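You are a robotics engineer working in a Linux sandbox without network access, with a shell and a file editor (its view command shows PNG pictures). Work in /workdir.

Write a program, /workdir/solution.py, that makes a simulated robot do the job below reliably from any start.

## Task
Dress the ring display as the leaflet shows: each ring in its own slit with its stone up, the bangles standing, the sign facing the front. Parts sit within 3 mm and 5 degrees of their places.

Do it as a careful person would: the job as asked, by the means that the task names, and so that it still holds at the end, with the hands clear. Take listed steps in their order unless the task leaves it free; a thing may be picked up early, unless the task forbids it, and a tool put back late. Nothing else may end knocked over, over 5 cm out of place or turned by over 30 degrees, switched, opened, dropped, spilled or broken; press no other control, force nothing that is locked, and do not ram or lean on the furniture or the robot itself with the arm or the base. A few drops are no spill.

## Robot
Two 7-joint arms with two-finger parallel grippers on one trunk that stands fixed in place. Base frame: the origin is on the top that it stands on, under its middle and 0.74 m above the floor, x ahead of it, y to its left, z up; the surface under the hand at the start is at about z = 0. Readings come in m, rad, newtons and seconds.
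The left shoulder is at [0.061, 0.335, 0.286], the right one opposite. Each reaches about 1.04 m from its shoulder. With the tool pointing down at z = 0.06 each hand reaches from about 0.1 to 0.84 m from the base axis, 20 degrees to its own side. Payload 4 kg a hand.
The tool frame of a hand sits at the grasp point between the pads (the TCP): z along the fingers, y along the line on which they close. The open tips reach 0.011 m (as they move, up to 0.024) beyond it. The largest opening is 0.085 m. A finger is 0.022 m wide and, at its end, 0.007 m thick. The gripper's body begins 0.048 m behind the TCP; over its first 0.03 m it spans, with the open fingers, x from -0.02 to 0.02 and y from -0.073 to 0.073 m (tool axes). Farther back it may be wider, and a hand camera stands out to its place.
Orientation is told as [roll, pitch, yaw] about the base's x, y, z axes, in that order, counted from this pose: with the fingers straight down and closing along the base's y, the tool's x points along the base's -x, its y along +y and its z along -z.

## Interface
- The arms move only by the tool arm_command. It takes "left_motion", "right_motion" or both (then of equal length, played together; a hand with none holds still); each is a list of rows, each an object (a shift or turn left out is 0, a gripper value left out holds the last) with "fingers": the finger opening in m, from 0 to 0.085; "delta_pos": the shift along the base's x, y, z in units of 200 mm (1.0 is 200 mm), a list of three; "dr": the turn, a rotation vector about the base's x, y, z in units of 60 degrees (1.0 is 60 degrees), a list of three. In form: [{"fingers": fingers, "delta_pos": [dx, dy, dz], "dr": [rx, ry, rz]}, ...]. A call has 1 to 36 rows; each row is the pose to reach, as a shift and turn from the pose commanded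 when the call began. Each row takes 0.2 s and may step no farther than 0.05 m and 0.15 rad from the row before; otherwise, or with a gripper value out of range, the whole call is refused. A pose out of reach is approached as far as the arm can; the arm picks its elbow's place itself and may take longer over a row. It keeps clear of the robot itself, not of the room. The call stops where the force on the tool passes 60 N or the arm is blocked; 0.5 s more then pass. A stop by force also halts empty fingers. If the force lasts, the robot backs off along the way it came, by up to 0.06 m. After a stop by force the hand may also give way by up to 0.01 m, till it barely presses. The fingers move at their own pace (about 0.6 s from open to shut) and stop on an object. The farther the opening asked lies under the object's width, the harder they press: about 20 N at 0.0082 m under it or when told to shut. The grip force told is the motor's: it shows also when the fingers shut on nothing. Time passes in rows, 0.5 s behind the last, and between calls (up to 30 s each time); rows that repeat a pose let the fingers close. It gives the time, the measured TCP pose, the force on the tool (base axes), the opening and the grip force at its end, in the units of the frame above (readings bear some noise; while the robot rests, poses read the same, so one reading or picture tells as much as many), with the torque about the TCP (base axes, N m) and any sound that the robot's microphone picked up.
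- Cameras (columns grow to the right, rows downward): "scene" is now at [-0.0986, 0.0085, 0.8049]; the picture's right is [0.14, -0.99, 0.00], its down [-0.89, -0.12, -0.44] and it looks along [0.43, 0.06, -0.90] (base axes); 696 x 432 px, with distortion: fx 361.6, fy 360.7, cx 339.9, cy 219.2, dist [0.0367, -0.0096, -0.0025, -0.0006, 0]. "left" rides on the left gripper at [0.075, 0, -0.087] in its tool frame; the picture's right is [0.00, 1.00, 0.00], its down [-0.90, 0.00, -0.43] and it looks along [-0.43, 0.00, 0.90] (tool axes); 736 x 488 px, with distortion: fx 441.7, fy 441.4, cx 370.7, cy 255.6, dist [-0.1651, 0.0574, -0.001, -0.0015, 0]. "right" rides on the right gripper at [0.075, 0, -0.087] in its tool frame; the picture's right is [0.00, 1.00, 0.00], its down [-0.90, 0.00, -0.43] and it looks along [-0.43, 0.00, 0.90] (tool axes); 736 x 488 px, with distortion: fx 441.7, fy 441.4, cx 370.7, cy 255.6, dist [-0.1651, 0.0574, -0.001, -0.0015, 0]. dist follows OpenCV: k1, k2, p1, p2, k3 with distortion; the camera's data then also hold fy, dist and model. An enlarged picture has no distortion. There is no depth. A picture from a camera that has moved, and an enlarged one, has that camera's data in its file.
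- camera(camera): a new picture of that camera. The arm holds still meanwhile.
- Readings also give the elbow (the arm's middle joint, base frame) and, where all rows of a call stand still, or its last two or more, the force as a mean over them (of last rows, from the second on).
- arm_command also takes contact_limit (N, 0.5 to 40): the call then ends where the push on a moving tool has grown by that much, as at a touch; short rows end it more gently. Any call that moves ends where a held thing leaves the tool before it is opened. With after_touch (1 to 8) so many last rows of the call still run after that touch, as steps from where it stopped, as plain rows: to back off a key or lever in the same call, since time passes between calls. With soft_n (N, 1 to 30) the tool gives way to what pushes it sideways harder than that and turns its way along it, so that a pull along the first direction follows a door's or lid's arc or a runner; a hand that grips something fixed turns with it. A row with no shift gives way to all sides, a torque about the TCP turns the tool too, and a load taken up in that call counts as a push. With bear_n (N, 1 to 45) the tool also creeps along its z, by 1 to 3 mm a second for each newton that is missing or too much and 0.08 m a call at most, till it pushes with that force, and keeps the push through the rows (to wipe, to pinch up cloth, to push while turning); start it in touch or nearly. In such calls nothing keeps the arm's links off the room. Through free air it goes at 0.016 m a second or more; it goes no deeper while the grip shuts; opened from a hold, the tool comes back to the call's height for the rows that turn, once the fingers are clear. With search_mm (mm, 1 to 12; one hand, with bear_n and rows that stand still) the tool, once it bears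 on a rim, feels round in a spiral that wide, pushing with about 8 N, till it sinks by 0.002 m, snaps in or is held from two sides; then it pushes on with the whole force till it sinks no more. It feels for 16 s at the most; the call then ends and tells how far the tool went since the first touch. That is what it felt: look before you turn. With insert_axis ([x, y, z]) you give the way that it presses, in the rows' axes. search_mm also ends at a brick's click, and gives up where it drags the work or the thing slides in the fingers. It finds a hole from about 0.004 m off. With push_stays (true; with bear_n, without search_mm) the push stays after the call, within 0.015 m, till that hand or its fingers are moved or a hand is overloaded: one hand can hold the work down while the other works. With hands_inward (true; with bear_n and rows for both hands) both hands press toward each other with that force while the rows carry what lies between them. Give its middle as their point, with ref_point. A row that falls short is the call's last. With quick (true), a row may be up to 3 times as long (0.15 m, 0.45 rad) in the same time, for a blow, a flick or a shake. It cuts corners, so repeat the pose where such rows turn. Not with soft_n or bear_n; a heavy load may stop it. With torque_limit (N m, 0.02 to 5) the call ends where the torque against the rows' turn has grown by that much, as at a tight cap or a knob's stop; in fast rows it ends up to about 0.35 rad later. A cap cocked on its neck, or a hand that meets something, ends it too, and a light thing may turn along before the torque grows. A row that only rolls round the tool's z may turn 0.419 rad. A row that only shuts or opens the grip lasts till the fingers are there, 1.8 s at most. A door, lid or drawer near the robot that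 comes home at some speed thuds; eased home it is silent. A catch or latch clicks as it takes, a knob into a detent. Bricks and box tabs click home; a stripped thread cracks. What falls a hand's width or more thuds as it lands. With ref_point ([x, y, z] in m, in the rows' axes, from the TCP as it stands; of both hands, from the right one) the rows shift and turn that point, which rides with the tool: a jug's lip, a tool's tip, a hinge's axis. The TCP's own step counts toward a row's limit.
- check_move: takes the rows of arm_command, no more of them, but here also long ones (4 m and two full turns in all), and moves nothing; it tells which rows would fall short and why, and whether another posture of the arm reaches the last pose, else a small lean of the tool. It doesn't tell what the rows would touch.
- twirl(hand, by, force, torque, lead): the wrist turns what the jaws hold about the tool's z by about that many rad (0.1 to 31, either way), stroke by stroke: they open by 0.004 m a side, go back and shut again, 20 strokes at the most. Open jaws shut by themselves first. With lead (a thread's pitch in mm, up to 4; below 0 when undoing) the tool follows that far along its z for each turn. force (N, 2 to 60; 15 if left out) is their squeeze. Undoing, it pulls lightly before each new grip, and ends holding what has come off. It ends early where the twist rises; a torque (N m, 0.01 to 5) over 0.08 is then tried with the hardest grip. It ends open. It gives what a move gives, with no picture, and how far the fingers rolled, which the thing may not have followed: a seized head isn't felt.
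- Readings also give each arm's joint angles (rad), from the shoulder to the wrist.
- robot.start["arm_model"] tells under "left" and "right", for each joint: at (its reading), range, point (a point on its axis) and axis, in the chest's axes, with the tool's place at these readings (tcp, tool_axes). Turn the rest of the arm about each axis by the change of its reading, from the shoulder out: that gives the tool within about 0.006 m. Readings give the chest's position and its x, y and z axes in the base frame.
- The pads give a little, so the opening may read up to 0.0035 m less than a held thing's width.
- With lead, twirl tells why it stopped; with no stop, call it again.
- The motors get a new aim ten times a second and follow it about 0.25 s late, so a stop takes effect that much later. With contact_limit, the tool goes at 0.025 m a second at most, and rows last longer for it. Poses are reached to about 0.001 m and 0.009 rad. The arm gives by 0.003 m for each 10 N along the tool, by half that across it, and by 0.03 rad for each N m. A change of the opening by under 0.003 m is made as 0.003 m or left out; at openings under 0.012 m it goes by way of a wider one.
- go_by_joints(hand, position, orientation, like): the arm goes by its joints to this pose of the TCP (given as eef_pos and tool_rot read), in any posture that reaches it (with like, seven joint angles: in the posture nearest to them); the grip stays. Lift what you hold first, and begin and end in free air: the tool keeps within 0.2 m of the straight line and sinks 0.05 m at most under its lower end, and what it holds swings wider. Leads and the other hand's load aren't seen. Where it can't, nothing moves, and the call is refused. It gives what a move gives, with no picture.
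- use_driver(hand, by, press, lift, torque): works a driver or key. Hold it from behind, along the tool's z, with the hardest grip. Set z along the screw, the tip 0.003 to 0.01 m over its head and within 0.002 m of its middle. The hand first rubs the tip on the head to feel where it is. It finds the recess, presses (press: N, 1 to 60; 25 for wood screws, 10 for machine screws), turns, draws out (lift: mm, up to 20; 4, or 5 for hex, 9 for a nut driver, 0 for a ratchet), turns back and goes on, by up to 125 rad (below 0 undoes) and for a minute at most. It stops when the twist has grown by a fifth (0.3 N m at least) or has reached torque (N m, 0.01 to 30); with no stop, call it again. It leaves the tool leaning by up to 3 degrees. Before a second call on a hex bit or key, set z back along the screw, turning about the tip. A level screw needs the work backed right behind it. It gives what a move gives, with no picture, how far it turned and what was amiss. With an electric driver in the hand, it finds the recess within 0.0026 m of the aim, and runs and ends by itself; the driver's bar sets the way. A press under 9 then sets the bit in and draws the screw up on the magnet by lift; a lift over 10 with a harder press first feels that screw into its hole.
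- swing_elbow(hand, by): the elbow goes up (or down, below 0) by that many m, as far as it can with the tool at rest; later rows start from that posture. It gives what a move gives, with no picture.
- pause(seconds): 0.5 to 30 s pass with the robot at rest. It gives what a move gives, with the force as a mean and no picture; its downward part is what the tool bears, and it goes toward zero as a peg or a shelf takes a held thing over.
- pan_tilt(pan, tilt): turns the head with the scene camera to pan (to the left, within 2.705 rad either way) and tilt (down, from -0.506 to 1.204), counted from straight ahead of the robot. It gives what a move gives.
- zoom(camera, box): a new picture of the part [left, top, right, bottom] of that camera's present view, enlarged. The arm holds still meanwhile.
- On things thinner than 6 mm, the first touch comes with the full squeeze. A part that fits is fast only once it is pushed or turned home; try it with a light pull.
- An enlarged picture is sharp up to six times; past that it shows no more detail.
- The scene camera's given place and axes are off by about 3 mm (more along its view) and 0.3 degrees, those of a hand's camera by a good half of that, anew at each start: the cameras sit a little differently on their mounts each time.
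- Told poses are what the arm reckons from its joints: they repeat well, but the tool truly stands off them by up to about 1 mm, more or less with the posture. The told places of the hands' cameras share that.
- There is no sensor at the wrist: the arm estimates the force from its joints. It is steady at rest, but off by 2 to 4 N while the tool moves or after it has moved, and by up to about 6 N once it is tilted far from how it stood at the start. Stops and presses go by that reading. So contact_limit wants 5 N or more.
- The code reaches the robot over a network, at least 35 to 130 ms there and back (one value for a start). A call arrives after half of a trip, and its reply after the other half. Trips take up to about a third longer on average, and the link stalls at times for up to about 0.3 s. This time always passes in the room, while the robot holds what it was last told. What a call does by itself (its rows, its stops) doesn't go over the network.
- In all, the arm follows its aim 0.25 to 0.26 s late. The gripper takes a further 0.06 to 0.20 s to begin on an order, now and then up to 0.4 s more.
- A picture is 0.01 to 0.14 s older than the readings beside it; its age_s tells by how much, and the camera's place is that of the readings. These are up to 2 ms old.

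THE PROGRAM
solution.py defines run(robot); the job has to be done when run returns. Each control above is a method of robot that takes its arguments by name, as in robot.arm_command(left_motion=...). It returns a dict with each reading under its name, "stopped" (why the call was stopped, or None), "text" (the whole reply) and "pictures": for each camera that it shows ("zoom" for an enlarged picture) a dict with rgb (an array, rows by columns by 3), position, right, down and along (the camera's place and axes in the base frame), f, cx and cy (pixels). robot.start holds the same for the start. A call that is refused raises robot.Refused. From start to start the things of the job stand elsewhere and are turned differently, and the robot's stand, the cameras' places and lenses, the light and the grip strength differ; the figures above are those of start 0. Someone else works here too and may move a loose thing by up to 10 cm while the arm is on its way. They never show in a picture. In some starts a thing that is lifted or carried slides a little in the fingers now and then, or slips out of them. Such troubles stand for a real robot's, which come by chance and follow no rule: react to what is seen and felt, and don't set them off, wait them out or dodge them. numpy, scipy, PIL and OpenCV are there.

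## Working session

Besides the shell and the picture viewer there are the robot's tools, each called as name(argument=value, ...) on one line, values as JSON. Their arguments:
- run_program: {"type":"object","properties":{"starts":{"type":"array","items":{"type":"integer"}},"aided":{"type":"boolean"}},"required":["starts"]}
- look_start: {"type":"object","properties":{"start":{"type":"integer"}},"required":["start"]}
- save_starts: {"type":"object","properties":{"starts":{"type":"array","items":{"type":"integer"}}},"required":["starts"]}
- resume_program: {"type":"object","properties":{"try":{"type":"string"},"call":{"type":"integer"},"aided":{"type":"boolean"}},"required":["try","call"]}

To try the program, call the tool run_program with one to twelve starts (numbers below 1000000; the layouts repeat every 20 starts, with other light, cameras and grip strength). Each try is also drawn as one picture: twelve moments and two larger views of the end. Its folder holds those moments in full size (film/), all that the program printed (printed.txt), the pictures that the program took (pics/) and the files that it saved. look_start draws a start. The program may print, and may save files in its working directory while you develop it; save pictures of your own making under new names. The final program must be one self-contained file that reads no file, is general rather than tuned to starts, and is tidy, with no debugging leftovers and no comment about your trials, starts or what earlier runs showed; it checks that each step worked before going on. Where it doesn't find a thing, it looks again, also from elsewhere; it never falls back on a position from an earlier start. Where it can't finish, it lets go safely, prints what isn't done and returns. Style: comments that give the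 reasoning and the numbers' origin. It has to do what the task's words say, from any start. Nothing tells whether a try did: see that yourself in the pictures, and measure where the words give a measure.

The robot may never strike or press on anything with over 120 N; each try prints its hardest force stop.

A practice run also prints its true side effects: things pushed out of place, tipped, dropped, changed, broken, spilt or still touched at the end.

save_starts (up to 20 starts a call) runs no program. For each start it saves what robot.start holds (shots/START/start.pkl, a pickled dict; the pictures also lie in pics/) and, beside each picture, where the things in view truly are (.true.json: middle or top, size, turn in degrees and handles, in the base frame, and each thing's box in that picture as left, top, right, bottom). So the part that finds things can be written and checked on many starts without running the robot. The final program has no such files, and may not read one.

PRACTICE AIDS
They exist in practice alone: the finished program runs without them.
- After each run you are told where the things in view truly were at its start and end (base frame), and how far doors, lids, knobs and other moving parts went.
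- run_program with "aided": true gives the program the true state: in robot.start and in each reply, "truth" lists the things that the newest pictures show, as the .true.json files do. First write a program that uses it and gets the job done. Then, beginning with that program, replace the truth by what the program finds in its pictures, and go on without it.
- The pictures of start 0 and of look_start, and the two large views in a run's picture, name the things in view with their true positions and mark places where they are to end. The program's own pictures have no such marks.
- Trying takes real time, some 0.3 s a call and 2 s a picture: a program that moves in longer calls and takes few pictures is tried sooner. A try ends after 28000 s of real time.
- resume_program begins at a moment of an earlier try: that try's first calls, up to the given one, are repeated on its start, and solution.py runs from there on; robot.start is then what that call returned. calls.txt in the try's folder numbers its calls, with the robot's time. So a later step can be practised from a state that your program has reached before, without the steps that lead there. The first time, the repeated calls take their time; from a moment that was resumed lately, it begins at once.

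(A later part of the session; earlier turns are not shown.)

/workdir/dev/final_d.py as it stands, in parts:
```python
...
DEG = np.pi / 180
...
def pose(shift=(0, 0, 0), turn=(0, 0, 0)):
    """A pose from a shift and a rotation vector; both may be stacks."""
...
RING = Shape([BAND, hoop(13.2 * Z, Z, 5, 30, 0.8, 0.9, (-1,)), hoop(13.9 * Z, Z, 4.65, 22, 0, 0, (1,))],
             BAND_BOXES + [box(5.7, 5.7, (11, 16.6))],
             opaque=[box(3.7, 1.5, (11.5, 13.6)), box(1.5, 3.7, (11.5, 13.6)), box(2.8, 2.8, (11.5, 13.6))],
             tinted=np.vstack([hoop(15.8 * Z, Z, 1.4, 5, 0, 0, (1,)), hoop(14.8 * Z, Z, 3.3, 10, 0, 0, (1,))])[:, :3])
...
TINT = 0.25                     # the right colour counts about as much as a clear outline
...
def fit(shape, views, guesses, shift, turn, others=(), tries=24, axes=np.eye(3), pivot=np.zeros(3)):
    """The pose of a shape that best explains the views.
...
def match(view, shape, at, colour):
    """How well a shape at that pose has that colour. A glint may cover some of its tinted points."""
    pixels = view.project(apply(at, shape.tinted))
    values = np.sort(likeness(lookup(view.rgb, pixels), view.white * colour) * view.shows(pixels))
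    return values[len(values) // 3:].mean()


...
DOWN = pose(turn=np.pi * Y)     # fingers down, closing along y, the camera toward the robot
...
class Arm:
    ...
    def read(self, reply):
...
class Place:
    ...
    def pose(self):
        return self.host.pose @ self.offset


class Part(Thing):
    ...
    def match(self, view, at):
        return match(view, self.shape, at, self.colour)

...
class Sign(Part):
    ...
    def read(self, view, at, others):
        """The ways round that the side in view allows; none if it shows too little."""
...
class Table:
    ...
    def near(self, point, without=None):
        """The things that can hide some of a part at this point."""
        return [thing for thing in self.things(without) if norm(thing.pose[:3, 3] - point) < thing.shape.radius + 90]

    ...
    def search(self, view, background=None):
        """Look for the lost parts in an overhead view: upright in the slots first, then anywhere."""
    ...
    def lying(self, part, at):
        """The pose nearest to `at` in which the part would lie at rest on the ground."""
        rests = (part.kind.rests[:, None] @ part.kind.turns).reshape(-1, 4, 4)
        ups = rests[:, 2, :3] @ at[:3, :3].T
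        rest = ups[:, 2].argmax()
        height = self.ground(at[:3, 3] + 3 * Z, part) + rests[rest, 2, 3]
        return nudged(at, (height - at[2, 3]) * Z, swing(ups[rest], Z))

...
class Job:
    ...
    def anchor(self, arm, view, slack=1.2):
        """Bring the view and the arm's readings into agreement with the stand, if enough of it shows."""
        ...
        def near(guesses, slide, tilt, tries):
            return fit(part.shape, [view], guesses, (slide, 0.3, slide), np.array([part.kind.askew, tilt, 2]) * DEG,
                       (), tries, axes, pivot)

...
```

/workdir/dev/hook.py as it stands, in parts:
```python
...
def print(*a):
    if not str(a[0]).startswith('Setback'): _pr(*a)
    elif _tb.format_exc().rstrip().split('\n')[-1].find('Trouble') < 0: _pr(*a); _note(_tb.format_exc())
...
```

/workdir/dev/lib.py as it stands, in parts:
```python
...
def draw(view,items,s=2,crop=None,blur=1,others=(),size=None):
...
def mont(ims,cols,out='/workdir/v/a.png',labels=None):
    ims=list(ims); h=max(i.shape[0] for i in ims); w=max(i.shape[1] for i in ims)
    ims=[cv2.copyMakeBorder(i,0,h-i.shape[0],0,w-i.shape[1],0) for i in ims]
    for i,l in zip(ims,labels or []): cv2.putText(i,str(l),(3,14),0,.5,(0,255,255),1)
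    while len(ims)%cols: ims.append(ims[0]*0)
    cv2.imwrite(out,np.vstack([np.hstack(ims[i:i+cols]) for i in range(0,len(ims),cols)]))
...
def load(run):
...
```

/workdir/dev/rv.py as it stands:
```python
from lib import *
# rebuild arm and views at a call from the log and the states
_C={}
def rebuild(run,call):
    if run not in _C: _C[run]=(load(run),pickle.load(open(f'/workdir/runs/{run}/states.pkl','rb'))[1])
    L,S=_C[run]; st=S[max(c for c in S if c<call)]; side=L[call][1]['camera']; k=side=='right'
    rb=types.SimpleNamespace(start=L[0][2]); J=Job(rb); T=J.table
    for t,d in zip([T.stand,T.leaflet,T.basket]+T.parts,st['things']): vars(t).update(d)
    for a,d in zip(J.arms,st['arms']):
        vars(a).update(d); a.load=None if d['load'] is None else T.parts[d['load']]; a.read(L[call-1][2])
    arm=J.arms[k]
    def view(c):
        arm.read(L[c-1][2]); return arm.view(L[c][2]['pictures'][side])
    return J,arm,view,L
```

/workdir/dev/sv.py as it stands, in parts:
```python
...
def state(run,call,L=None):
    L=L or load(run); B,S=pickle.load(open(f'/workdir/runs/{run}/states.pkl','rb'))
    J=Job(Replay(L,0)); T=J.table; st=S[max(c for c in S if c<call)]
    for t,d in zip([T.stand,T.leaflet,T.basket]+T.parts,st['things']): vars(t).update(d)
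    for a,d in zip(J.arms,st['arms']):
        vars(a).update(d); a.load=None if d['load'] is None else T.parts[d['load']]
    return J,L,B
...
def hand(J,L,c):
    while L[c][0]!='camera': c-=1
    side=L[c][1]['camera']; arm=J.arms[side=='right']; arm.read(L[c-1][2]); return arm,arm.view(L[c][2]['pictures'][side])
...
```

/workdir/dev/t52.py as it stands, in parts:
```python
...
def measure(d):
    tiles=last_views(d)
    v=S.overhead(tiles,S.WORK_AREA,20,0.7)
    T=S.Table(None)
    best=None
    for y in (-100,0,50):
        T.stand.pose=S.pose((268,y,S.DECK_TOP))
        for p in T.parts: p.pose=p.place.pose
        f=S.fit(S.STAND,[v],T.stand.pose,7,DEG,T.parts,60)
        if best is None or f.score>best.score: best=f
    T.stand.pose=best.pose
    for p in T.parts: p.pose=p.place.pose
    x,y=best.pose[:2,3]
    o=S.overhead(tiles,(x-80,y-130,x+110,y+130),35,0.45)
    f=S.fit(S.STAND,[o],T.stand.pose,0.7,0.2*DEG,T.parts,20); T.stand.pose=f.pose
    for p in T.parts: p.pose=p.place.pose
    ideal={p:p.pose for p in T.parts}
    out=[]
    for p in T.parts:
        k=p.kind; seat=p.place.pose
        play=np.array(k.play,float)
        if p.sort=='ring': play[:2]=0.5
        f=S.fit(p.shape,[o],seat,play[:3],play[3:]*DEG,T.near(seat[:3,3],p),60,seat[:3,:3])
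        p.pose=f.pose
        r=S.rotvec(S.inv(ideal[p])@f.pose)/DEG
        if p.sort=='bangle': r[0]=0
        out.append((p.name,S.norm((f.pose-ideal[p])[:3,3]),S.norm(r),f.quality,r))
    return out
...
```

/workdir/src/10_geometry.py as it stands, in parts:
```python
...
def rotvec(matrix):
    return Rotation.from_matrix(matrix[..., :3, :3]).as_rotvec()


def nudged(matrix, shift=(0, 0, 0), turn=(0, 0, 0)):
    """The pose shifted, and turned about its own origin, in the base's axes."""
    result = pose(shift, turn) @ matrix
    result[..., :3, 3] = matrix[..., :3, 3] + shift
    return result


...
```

View /workdir/v/a.png

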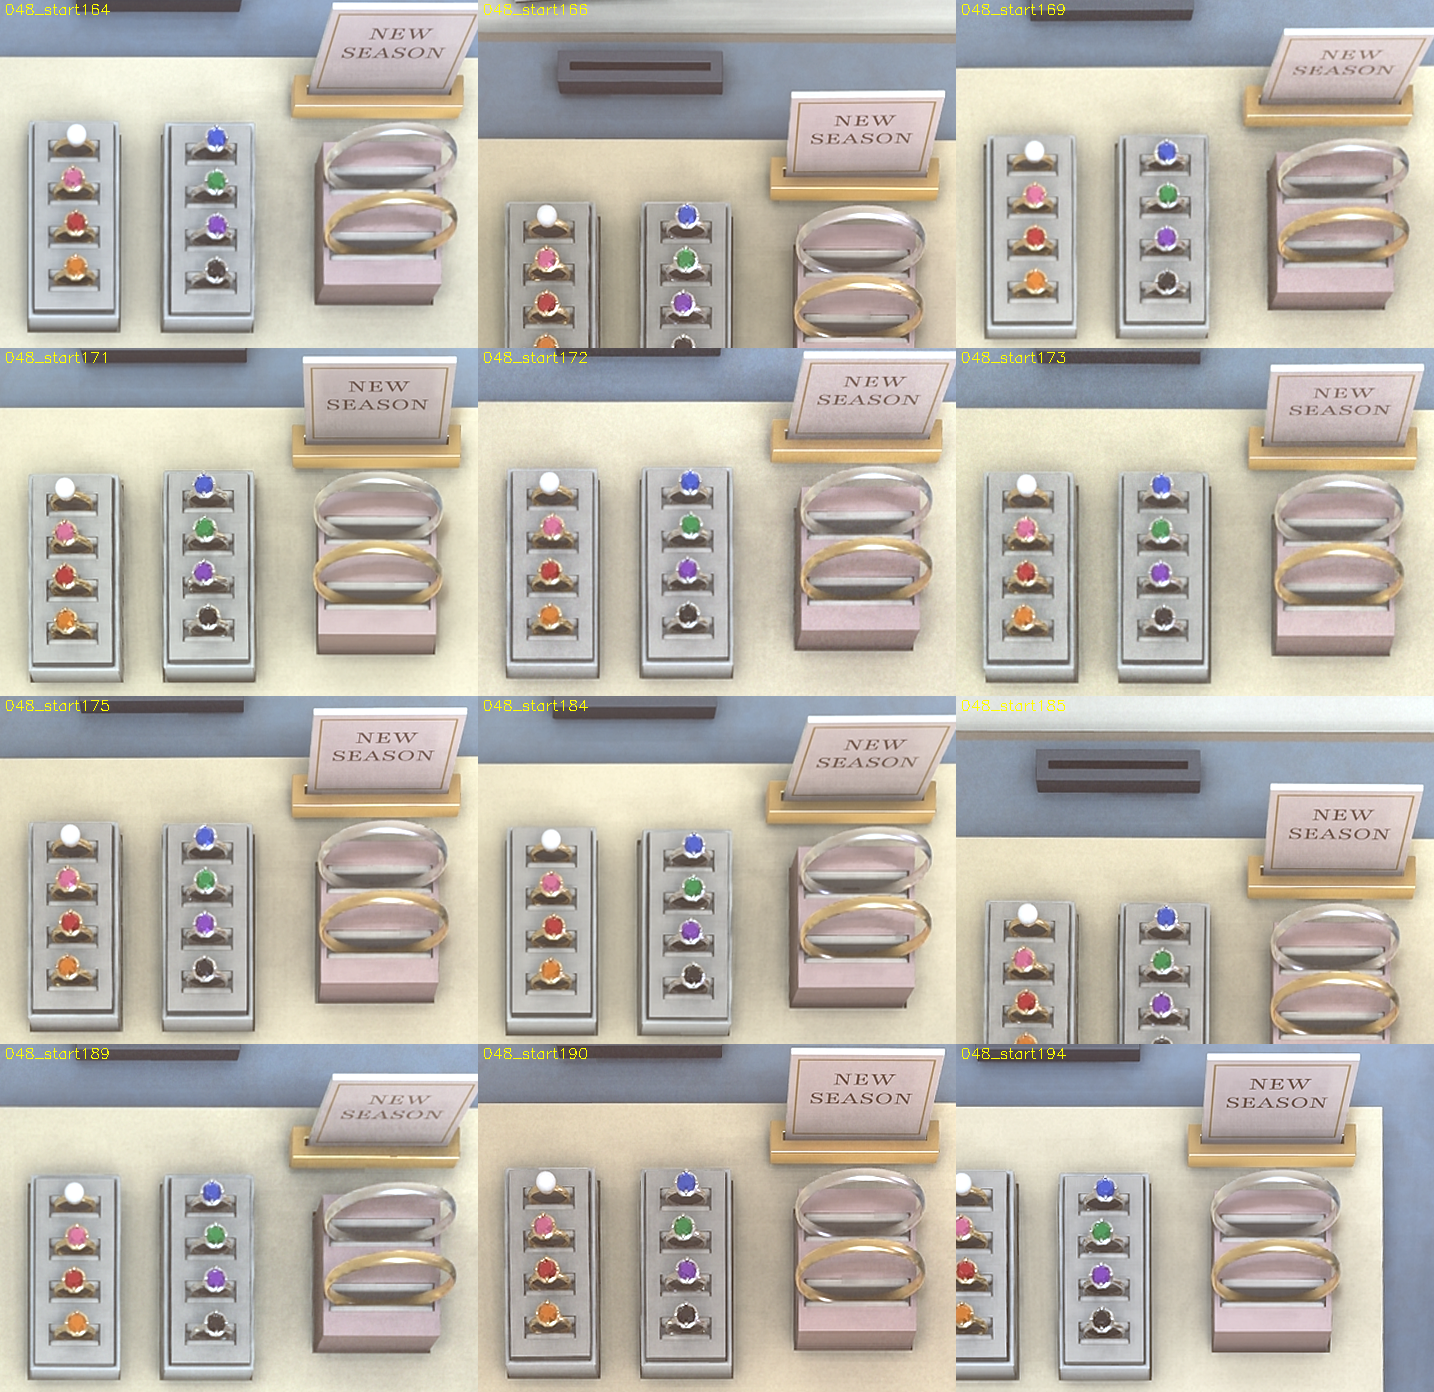

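```bash
cd /workdir/dev; sed -i 's/    for y in (-100,0,50):/    for x,y in [(x,y) for x in (218,268) for y in (-100,-50,0,50)]:/; s/S.pose((268,y,S.DECK_TOP))/S.pose((x,y,S.DECK_TOP))/' t52.py; (python t52.py 048 | grep "169\|189\|172") ; cat > u6.py <<'E'
from sv import *
import re
run=sys.argv[1]; L=load(run); ev=open(f'/workdir/runs/{run}/events.txt').read().split('\n'); ims=[]; lab=[]
for c in map(int,sys.argv[2:]):
    J,L,B=state(run,c,L); arm,v=hand(J,L,c); J.anchor(arm,v)
    l=[l for l in ev if re.match(r' *%d .* see '%c,l)]
    if l:
        m=re.search(r'\((.*?)\|(.*?)\)',l[0]); T=pose(np.array(m[1].split(),float),Rotation.from_euler('xyz',np.array(m[2].split(),float),True).as_rotvec())
    ims.append(draw(v,[(RING,T)],crop=45,size=360)); lab.append(c)
mont(ims,4,labels=lab)
E
python u6.py 048_start164 251 256 260 265 269 284 742 747 757 762 810 820
```

```text
048_start169 max mm 1.3 | deg: fra0.1 fra0.0 pad0.0 pad0.1 ora4.4 red3.6 pin2.8 pea3.7 bla3.3 pur4.2 gre1.0 blu4.0 blo0.1 gol0.8 sil0.6 sig0.1 | minq 0.38
048_start172 max mm 1.4 | deg: fra0.2 fra0.2 pad0.1 pad0.4 ora2.7 red1.5 pin2.2 pea3.3 bla2.3 pur3.3 gre3.8 blu2.1 blo0.3 gol0.7 sil0.9 sig0.1 | minq 0.35
048_start189 max mm 1.7 | deg: fra0.1 fra0.1 pad0.1 pad0.3 ora1.8 red2.9 pin2.0 pea2.0 bla2.3 pur2.4 gre3.1 blu3.9 blo0.1 gol0.8 sil0.5 sig1.7 | minq 0.42
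```

View /workdir/v/a.png

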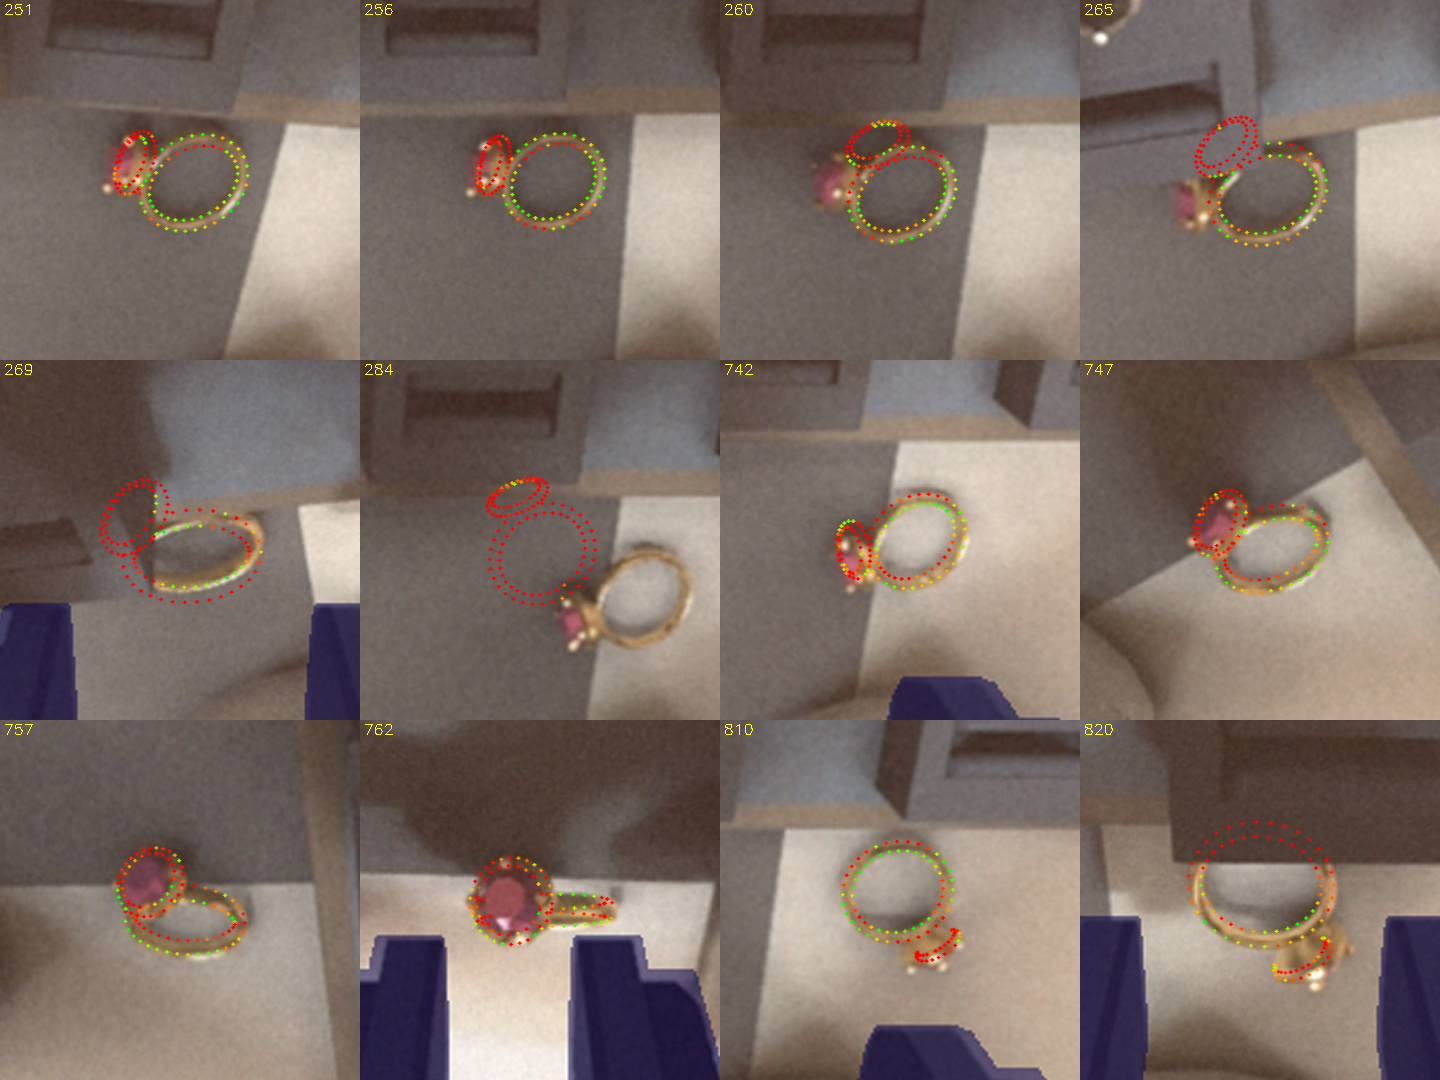

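```bash
cd /workdir; sed -n '/^ 22[0-9] .*TAKE pearl/,/^ 358 /p' runs/048_start169/events.txt | grep -v "swing" | cut -c1-200 | head -64; echo; sed -n '/^ 45[0-9] /,/^ 47[0-9] /p' runs/048_start169/events.txt | cut -c1-330 | head -12
```

```text
 450  588.7   anchor left True q0.67 c0.29 s0.10 bias [-4.1  0.8  0.1]
 450  588.7   see purple ring (192.7 -348.8 25.6|-1.2 -0.5 0.5) q0.32 c0.61 s0.01 / *q0.30 c0.68 s0.00 m0.23  
 454  591.6   see purple ring (192.8 -349.1 25.6|-1.6 -0.8 0.5) q0.36 c1.35 s0.08 / *q0.36 c1.35 s0.08 m0.34  
 456  595.1   grasp gap 12.4 F42 err (0.3 -0.3 0.2|0.1 0.2 0.3)
 458  597.5 PUT purple ring (192.3 -348.7 54.9|-1.6 -0.8 0.2) left w12 c0.0 C1 tool (187.1 -347.7 89.2|1.6 1.0 -179.8) -> (193.4 -83.0 77.3|0.0 0.2 -0.3) 
 459  599.3 TROUBLE no way for the left arm
 459  599.3 PUT purple ring (192.4 -348.6 80.0|-1.6 -0.8 0.2) left w12 c0.0 C4 tool (187.2 -347.6 114.3|1.6 1.0 -179.8) -> (193.4 -83.0 77.3|0.0 0.2 -0.3) 
 460  601.1 TROUBLE no way for the left arm
 460  601.1 PUT purple ring (192.3 -347.6 105.5|-1.6 -0.8 0.2) left w12 c0.0 C5 tool (187.1 -346.6 139.8|1.6 1.0 -179.8) -> (184.0 -83.0 77.3|-0.0 0.2 179.7) 
 467  606.9   anchor left True q0.74 c0.22 s0.09 bias [-5.1  1.1  0.3]
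 467  606.9   load d (0.5 -0.7 0.6|-1.3 -0.8 -0.0) *q0.24 c0.77 s-0.05 / q0.24 c0.76 s-0.05 off (1.0 -0.6 22.3|-1.6 -0.8 -0.0)
 467  606.9   host d (-0.3 0.1 0.0|0.0 0.0 0.1) q0.65 c0.64 s0.23
```

```bash
cd /workdir; sed -n '/TAKE sign/,$p' runs/048_start184/events.txt | grep -v "swing" | cut -c1-190 | head -50
```

```text
 634  851.5 TAKE sign (383.6 -59.0 46.4|0.2 1.5 0.5) right w3 c0.0 C1 tool (384.7 -59.2 90.2|-1.5 0.2 -89.5) -> (317.5 -166.8 106.4|0.0 0.0 -89.9) 
 639  856.2   anchor right True q0.62 c0.16 s0.05 bias [-3.3  1.4  0.1]
 639  856.2   see sign (384.0 -59.2 46.5|-0.1 5.5 -0.3) q0.55 c0.55 s0.14 / *q0.53 c0.56 s0.12 m0.57  
 643  859.1   see sign (383.8 -59.0 46.5|0.1 5.9 -0.1) q0.60 c0.90 s0.27 / *q0.59 c0.91 s0.26 m0.55  
 645  864.0   grasp gap 2.9 F37 err (-0.2 -0.1 0.3|0.1 0.0 0.1)
 647  866.4 PUT sign (383.7 -59.3 81.8|0.1 5.9 -0.3) right w3 c0.0 C0 tool (388.2 -59.5 125.2|-5.9 0.1 -90.3) -> (317.5 -167.0 106.2|-0.0 0.0 -89.9) 
 655  872.7   anchor right True q0.63 c0.16 s0.05 bias [-2.9  1.1 -0.1]
 655  872.7   load d (-0.3 0.2 0.2|-0.0 0.0 -0.5) *q0.63 c0.28 s0.09 / q0.67 c0.27 s0.10 off (-0.1 -0.1 21.9|-0.2 0.1 -0.4)
 657  876.4   touch F [0.6 0.1 1.3] off (0.3 0.4 9.7|-0.3 -0.3 0.0)
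 660  882.5   touch F [-0.5  0.  -0.1] off (5.2 0.0 10.4|-0.2 0.2 0.1)
 661  883.9 TROUBLE the sign did not go in
 661  883.9 PUT sign (322.4 -167.0 90.2|-0.2 0.1 0.2) right w3 c0.0 C0 tool (322.9 -167.2 134.0|-0.1 -0.1 -89.3) -> (317.8 -167.2 106.4|0.0 0.1 -89.4) 
 668  888.3   anchor right True q0.59 c0.19 s0.05 bias [-3.1  1.   0. ]
 668  888.3   load d (0.2 -0.0 0.3|0.0 -0.1 0.4) *q0.67 c0.27 s0.10 / q0.67 c0.27 s0.10 off (0.7 0.2 22.1|0.4 0.1 0.4)
 670  892.2   touch F [-2.9 -1.  -1.6] off (0.1 0.0 9.0|0.4 0.2 -0.1)
 673  898.0   touch F [ 0.5 -0.9 -0.6] off (5.8 0.1 10.2|-0.2 0.2 -0.0)
 674  899.4 TROUBLE the sign did not go in
 674  899.4 PUT sign (322.7 -166.8 90.5|-0.2 0.1 -0.0) right w3 c0.0 C0 tool (322.9 -167.0 134.1|-0.1 -0.1 -89.9) -> (317.7 -167.1 106.2|-0.1 0.0 -89.8) 
 681  903.9   anchor right True q0.62 c0.18 s0.05 bias [-3.1  1.5  0. ]
 681  903.9   load d (-0.1 0.0 0.2|-0.0 0.1 -0.1) *q0.68 c0.27 s0.10 / q0.68 c0.27 s0.10 off (0.6 0.3 22.2|-0.2 0.2 -0.3)
 683  907.6   touch F [-0.1 -1.2 -0.3] off (1.1 0.3 10.2|0.1 0.0 0.1)
 686  913.3   touch F [ 0.1 -1.2 -0.3] off (5.6 -0.1 10.4|0.1 0.0 0.1)
 687  914.7 TROUBLE the sign did not go in
 687  914.7 PUT sign (323.7 -166.7 90.6|0.1 0.0 0.2) right w3 c0.0 C0 tool (324.0 -167.1 134.3|0.0 0.1 -89.5) -> (317.7 -167.2 106.3|0.0 0.0 -89.6) 
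 694  919.1   anchor right True q0.57 c0.18 s0.05 bias [-3.1  1.4 -0.1]
 694  919.1   load d (-0.2 -0.0 0.4|-0.0 0.4 -0.1) q0.52 c0.28 s0.05 / *q0.52 c0.27 s0.05 off (-0.7 0.1 22.6|0.0 0.3 0.1)
 696  924.2   touch F [-0.8 -1.3  0.3] off (-0.9 -0.3 0.1|0.0 -0.2 0.1)
 696  924.2   release off (-0.9 -0.3 0.1|0.0 -0.2 0.1) F [-0.8 -1.3  0.3]
 700  928.9   anchor right True q0.55 c0.22 s0.05 bias [-3.1  1.4 -0. ]
 700  928.9   see sign (317.2 -167.0 62.7|-0.0 0.0 0.4) q0.71 c0.42 s0.17 / *q0.75 c0.34 s0.15 m0.47 DONE off (-0.3 -0.2 0.1|-0.0 0.0 0.3) 
 713  937.7 SURVEY (265.4 -98.9 24.1|0.0 0.0 0.1) 
 713  937.7 END real 1764 cpu 104
```

```bash
cd /workdir; awk '$1>=228 && $1<=360' runs/048_start169/events.txt | grep -v "swing\|anchor" | cut -c1-170 | head -50; cd dev; python t60.py 048_start169 243 251 261 280 2>&1 | tail -3; cat t60.py
```

```text
 228  312.5   release off (-0.1 0.1 1.7|-0.1 0.2 0.1) F [0.4 1.  3.2]
 232  317.2   host d (-1.8 -0.0 0.0|0.0 0.0 -0.2) q0.50 c0.68 s0.11
 232  317.2   see pink ring (207.7 -16.3 42.4|-0.5 -2.5 0.3) q0.36 c0.75 s0.05 / *q0.37 c0.72 s0.04 m0.93 DONE off (-0.2 0.1 0.3|-0.5 -2.5 0.1) 
 232  317.2 TAKE pearl ring (165.6 -348.5 25.7|0.5 -3.4 5.2) left w10 c2.2 C8 tool (168.7 -348.5 59.6|-0.5 -8.6 -174.7) -> (234.0 -16.3 76.6|-0.0 -12.0 -179.9) 
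 237  323.1   see pearl ring (165.0 -349.0 25.5|-1.9 -0.1 0.0) q0.50 c0.66 s0.13 / *q0.51 c0.64 s0.13 m0.97  
 241  326.1   see pearl ring (164.9 -349.0 25.9|-2.0 0.7 -0.1) q0.49 c1.27 s0.24 / *q0.48 c1.29 s0.23 m0.97  
 244  330.9   grasp gap 9.9 F42 err (-0.4 0.2 0.1|0.2 -0.1 0.1)
 246  333.1 PUT pearl ring (164.4 -348.4 54.4|-1.7 0.7 -0.2) left w10 c0.0 C1 tool (169.5 -347.4 87.9|1.8 -12.8 179.4) -> (233.7 -16.3 76.6|-0.0 -12.1 -179.9) 
 253  340.2   load d (1.0 -0.0 1.9|0.2 -4.4 -0.5) *q0.38 c0.57 s0.01 / q0.38 c0.58 s0.04 off (-0.6 -0.6 23.6|0.2 -4.4 -0.5)
 253  340.2   host d (0.0 0.1 0.0|0.0 0.0 -0.2) q0.56 c0.42 s0.11
 255  344.4   touch F [0.9 0.  0.9] off (0.2 -0.5 11.8|-0.2 -0.0 0.2)
 256  345.5 TROUBLE the pearl ring did not go in
 256  345.5 PUT pearl ring (228.5 -16.6 63.2|-0.3 -0.0 0.1) left w10 c0.0 C1 tool (234.7 -16.3 94.5|0.5 -16.5 -179.5) -> (235.2 -16.1 74.3|0.2 -16.5 -179.6) 
 263  349.9   load d (0.4 -0.2 0.3|-1.1 -0.5 0.2) *q0.44 c0.57 s0.08 / q0.44 c0.58 s0.08 off (-0.2 -0.6 21.4|-0.9 -0.5 -0.1)
 263  349.9   host d (-0.1 -0.1 0.0|0.0 -0.0 -0.2) q0.56 c0.41 s0.11
 265  353.4   touch F [0.2 0.4 1.6] off (0.2 -0.1 12.1|0.2 -0.0 0.1)
 266  354.4 TROUBLE the pearl ring did not go in
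 266  354.4 PUT pearl ring (228.8 -16.4 62.8|0.1 -0.0 -0.2) left w10 c0.0 C2 tool (234.9 -16.6 93.8|-1.0 -17.0 -179.5) -> (235.0 -16.7 73.9|-0.9 -17.0 -179.7) 
 273  358.9   load d (0.0 0.0 -0.0|-0.0 -0.1 -0.8) *q0.48 c0.58 s0.11 / q0.48 c0.58 s0.10 off (1.0 0.0 21.2|0.1 -0.1 -0.7)
 273  358.9   host d (0.1 -0.1 0.0|0.0 0.0 -0.0) q0.56 c0.41 s0.11
 275  362.3   touch F [-0.4  1.1  1.3] off (0.3 0.2 12.0|0.1 -0.1 -0.1)
 276  363.3 TROUBLE the pearl ring did not go in
 276  363.3 PUT pearl ring (229.3 -15.9 63.1|0.1 -0.1 -0.5) left w10 c0.0 C2 tool (235.4 -16.2 94.1|-1.1 -17.0 -179.0) -> (235.1 -16.8 73.9|-1.0 -17.1 -178.9) 
 283  367.8   load d (3.6 0.1 3.4|0.1 2.0 -0.3) q0.40 c0.58 s0.06 / *q0.43 c0.56 s0.07 off (2.7 -0.0 24.7|0.3 1.9 -0.4)
 283  367.8   host d (-0.1 -0.1 0.0|0.0 0.0 0.0) q0.55 c0.43 s0.11
 284  370.3   touch F [-0.6  0.1  1.7] off (-0.1 -0.4 15.7|-0.2 0.3 0.1)
 285  371.3 TROUBLE the pearl ring did not go in
 285  371.3 PUT pearl ring (227.6 -17.0 63.4|-0.2 0.2 -0.2) left w10 c0.0 C2 tool (229.3 -17.1 91.1|-0.5 -15.3 -178.6) -> (227.3 -16.5 70.6|-0.7 -15.1 1.4) 
 294  383.3   load d (-1.7 -0.1 -1.7|-0.8 -0.5 0.7) q0.45 c0.57 s0.08 / *q0.45 c0.56 s0.08 off (-1.4 -1.3 19.6|-0.9 -0.4 0.6)
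 294  383.3   host d (-0.1 -0.2 0.0|0.0 -0.0 0.4) q0.48 c0.76 s0.14
 296  386.5   touch F [-0.9  0.6  2.7] off (0.3 -0.7 13.7|-0.1 -0.0 0.2)
 297  387.5 TROUBLE the pearl ring did not go in
 297  387.5 PUT pearl ring (229.0 -16.3 63.9|-0.1 -0.0 -179.7) left w10 c0.0 C2 tool (225.5 -15.8 93.3|-1.5 -15.6 1.5) -> (225.2 -16.1 72.3|-1.6 -15.6 1.3) 
 304  392.0   load d (-0.2 -0.1 -0.1|-0.2 -0.2 0.1) q0.45 c0.56 s0.08 / *q0.44 c0.57 s0.08 off (-0.7 0.3 21.2|-0.3 -0.2 -0.1)
 304  392.0   host d (0.4 -0.1 0.0|0.0 -0.0 -0.1) q0.50 c0.79 s0.16
 306  395.2   touch F [-0.5  2.1  3.4] off (-0.0 0.7 13.1|0.1 -0.2 0.1)
 307  396.2 TROUBLE the pearl ring did not go in
 307  396.2 PUT pearl ring (229.7 -18.1 63.1|0.2 -0.2 -179.9) left w10 c0.0 C2 tool (226.0 -17.4 92.5|-2.0 -15.6 1.3) -> (225.3 -16.2 72.4|-1.8 -15.8 1.2) 
 307  396.2 SET DOWN
 310  401.5   touch F [0.9 0.8 1.9] 
 310  401.5   release  F [0.9 0.8 1.9]
 312  405.1   lose pearl ring q0.44 c0.57 v0.57 / q0.50 c0.79 v1.00
 326  416.7 SURVEY (212.8 -98.8 24.1|0.0 0.0 0.2) pearl ring (289.2 113.7 16.4|11.3 38.2 7.6)
 326  416.7 TAKE pearl ring (289.2 113.7 16.4|11.3 38.2 7.6) left w10 c1.0 C9 tool (301.9 109.0 47.7|-9.9 -26.4 -175.0) -> (239.0 -16.8 75.6|0.0 12.0 -0.0) 
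 332  430.2   see pearl ring (290.5 118.8 15.3|0.0 49.8 -2.6) *q0.32 c0.90 s-0.00 m0.03  
 336  433.0   see pearl ring (290.7 118.5 15.5|0.3 49.5 -0.5) *q0.22 c1.79 s-0.14 m0.18  
 340  438.8 TROUBLE the fingers did not shut on the pearl ring as they should
 340  438.8 TAKE pearl ring (290.7 118.5 15.5|0.3 49.5 -0.5) right w10 c2.0 C13 tool (313.1 118.1 41.8|0.2 25.5 -0.7) -> (223.7 -16.8 77.0|0.0 -24.0 -0.0) 
 352  460.4   see pearl ring (291.6 115.2 17.1|-7.8 72.6 -7.3) *q0.70 c1.00 s0.36 m0.98  
 352  460.4 TROUBLE the pearl ring lies otherwise than it seemed to
from rv import *
run=sys.argv[1]; L=load(run); B=pickle.load(open(f'/workdir/runs/{run}/states.pkl','rb'))[0]
def im(c):
    c-=B
    while L[c][0] not in ('camera','zoom'): c-=1
    return np.ascontiguousarray(list(L[c][2]['pictures'].values())[0]['rgb'][...,::-1])
cs=[int(a) for a in sys.argv[2:]]
mont([cv2.resize(im(c),(460,305),interpolation=cv2.INTER_AREA) for c in cs],3,labels=cs)
```

```bash
cd /workdir; python - <<'E'
import glob,re
for f in sorted(glob.glob('runs/02[568]*/events.txt')+glob.glob('runs/048*/events.txt')):
    L=open(f).read().split('\n'); seq=[]; t=None
    for l in L:
        m=re.search(r'touch F .* off \((\S+) (\S+) (\S+)\|',l)
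        if m and not (t and seq is not None and abs(float(m[1]))>4): t=m
        m=re.search(r'TROUBLE the (.*) did not go in',l)
        if m: seq.append((m[1],t and '%s/%s'%(t[1],t[3]))); t=None
        if (' release ' in l or 'SET DOWN' in l or 'slipped' in l) and seq:
            o=re.search(r'off \((\S+) (\S+) ',l)
            print(f.split('/')[1][4:],seq[0][0],' '.join(str(s[1]) for s in seq),'=>','SETDOWN' if 'SET' in l else 'slip' if 'slip' in l else o and (o[1],o[2])); seq=[]
        if ' release ' in l: t=None
E
```

```text
start44 sign 0.1/10.4 0.8/9.7 0.4/9.5 => ('0.7', '-0.6')
start45 sign -0.3/10.6 => ('0.7', '-0.2')
start46 pad 0.6/16.7 0.6/16.1 0.2/16.6 0.5/16.2 => SETDOWN
start46 pad -0.2/16.6 => ('0.2', '0.3')
start47 frame 0.4/0.7 => ('0.3', '0.1')
start47 green ring None => ('0.3', '-0.1')
start54 green ring 0.1/11.7 -0.2/11.8 => ('-0.7', '0.4')
start51 sign 0.3/9.1 => ('0.2', '-0.5')
start52 sign 0.4/9.4 => ('0.8', '0.2')
start57 pad 0.4/14.6 => ('-0.3', '0.2')
start58 pearl ring None => ('-0.6', '0.5')
start58 sign 0.3/10.2 => SETDOWN
start59 sign 0.2/9.4 => ('-0.3', '-0.1')
start67 pearl ring None => slip
start68 pearl ring -0.3/6.2 0.1/7.0 -1.1/6.9 0.5/7.4 -0.3/7.3 -0.3/7.1 => SETDOWN
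start74 green ring 0.2/9.7 0.4/9.1 -0.8/8.7 -0.5/8.8 -0.7/8.5 -1.0/8.7 => SETDOWN
start82 pink ring None => ('-0.4', '-0.2')
start83 sign 0.1/5.1 => ('0.3', '0.6')
start169 pearl ring 0.2/11.8 0.2/12.1 0.3/12.0 -0.1/15.7 0.3/13.7 -0.0/13.1 => SETDOWN
start175 sign -0.7/9.1 => ('-0.4', '-0.4')
start184 silver bangle 0.0/9.9 => ('0.0', '0.0')
start184 sign 0.3/9.7 0.1/9.0 1.1/10.2 => ('-0.9', '-0.3')
start189 gold bangle 0.4/12.8 => ('-0.5', '0.2')
```

```bash
cd /workdir; grep -n "def nudged" -A8 src/10_geometry.py; cat > dev/u7.py <<'E'
from sv import *
import re
def P(m): return pose(np.array(m[1].split(),float),Rotation.from_euler('xyz',np.array(m[2].split(),float),True).as_rotvec())
def one(run):
    ev=open(f'/workdir/runs/{run}/events.txt').read().split('\n'); out=[]; L=None; prior=None; n=0; held=False
    for l in ev:
        m=re.match(r' *(\d+) +\S+ +(TAKE|PUT|see) (\w+ ring) ',l)
        if not m: continue
        T=P(re.search(r'\((.*?)\|(.*?)\)',l)); c=int(m[1])
        if m[2]!='see': prior=T; n=0; held=m[2]=='PUT'; continue
        n+=1
        if abs(T[2,2])<0.5 and T[2,3]<35 and not held and n==1 and prior is not None:
            L=L or load(run); J,L,B=state(run,c,L); arm,v=hand(J,L,c-B); J.anchor(arm,v); t=J.table
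            part=[p for p in t.parts if p.name==m[3]][0]; part.pose=prior; others=t.near(prior[:3,3],part)
            merit=lambda f:f.score+TINT/3*part.match(v,f.pose)
            f0=fit(part.shape,[v],prior,3,7*DEG,others,60); ly=t.lying(part,f0.pose)
            F=[fit(part.shape,[v],nudged(ly,0*Z,h*DEG*Z),(2,2,.4),np.array([.7,.7,4])*DEG,others) for h in (0,-20,20,-40,40)]
            b=max(F,key=merit); dy=rotvec(b.pose@inv(F[0].pose))[2]/DEG
            out.append((run,c,dy,part.match(v,F[0].pose),part.match(v,b.pose),merit(b)-merit(F[0]),draw(v,[(part.shape,F[0].pose)],crop=25,size=180),draw(v,[(part.shape,b.pose)],crop=25,size=180)))
        prior=T
    return out
if __name__=='__main__':
    from multiprocessing import Pool
    R=sum(Pool(4).map(one,[x.split('/')[-1] for x in sorted(glob.glob('/workdir/runs/02[568]*')+glob.glob('/workdir/runs/048*'))]),[])
    print(len(R)); R=[r for r in R if abs(r[2])>5]
    for r in R: print(r[0],r[1],'dy %.0f m %.2f -> %.2f gain %.3f'%r[2:6])
    mont([x for r in R for x in r[6:]],8,labels=[x for r in R for x in (r[0][9:]+' %d'%r[1],'new')])
E
cd dev; time python u7.py
```

```text
22:def nudged(matrix, shift=(0, 0, 0), turn=(0, 0, 0)):
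23-    """The pose shifted, and turned about its own origin, in the base's axes."""
24-    result = pose(shift, turn) @ matrix
25-    result[..., :3, 3] = matrix[..., :3, 3] + shift
26-    return result
27-
28-
29-def apart(a, b):
30-    """Distance and angle between two poses."""
41
026_start67 332 dy -19 m 0.00 -> 0.00 gain 0.019
048_start164 810 dy -38 m 0.01 -> 0.01 gain 0.010
048_start184 252 dy -40 m 0.26 -> 0.01 gain 0.043
real	0m20.532s
user	0m35.170s
sys	0m1.851s
```

View /workdir/v/a.png

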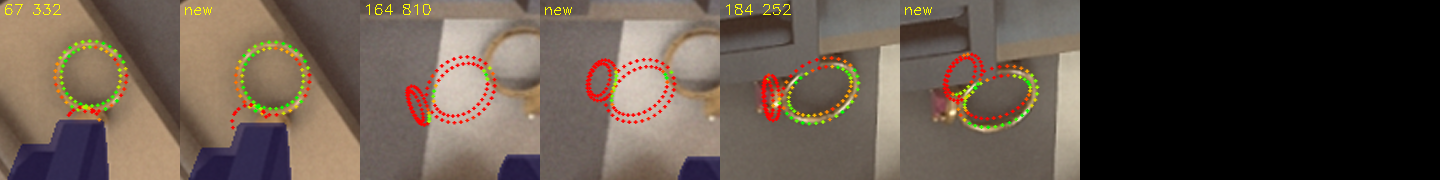

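```bash
cd /workdir; ls dev | head -150; ls src; cat dev/mk.sh; wc -l src/*; ls -d */ | head -80
```

```text
base.py
cam4.npy
collect1.py
ed.py
ev.sh
final_a.py
final_b.py
final_c.py
final_d.py
g1.py
g2.py
g3.py
g4.py
g5.py
geo.py
hook.py
last_dev_build.py
lib.py
lm.py
mk.sh
mont.py
pl.py
probe_tilts.py
ring012.pkl
rv.py
sv.py
t1.py
t10.py
t11.py
t12.py
t13.py
t14.py
t15.py
t16.py
t17.py
t18.py
t19.py
t2.py
t20.py
t21.py
t22.py
t23.py
t24.py
t25.py
t26.py
t27.py
t28.py
t29.py
t3.py
t30.py
t31.py
t32.py
t33.py
t34.py
t35.py
t36.py
t37.py
t38.py
t39.py
t4.py
t40.py
t41.py
t42.py
t43.py
t44.py
t45.py
t46.py
t47.py
t48.py
t49.py
t5.py
t50.py
t51.py
t52.py
t53.py
t54.py
t55.py
t56.py
t57.py
t58.py
t59.py
t6.py
t60.py
t61.py
t62.py
t63.py
t64.py
t65.py
t66.py
t67.py
t68.py
t69.py
t7.py
t8.py
t9.py
u1.py
u2.py
u3.py
u4.py
u5.py
u6.py
u7.py
world24.pkl
world34.pkl
x1.py
x2.py
x3.py
x4.py
x5.py
x6.py
x7.py
x8.py
00_head.py
10_geometry.py
20_shapes.py
30_vision.py
40_gripper.py
50_arm.py
60_parts.py
70_table.py
80_planner.py
90_job.py
#!/bin/bash
# mk.sh [extra.py|-] [run call]  builds solution.py with the recorder (and a saved state); mk.sh final builds the plain file
cd /workdir
if [ "$1" = final ]; then cat src/[0-9]*.py > solution.py; else
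 cat src/[0-9]*.py > solution.py
 [ -n "$1" -a "$1" != - ] && cat $1 >> solution.py
 [ -n "$2" ] && python - $2 $3 >> solution.py <<'P'
import sys,pickle,glob,base64
b,S=pickle.load(open(glob.glob(f'/workdir/runs/{sys.argv[1]}*/states.pkl')[0],'rb')); c=int(sys.argv[2])
if c not in S: print(list(S),file=sys.stderr)
print('\n_RESUME, _BASE = %r, %d'%(base64.b64encode(pickle.dumps(S[c])),c))
P
 cat dev/hook.py >> solution.py
fi
python -m py_compile solution.py && wc -l solution.py
    44 src/00_head.py
   121 src/10_geometry.py
   160 src/20_shapes.py
   351 src/30_vision.py
    56 src/40_gripper.py
   257 src/50_arm.py
   296 src/60_parts.py
   225 src/70_table.py
   136 src/80_planner.py
   437 src/90_job.py
  2083 total
__pycache__/
dev/
pics/
runs/
shots/
src/
start0/
v/
```

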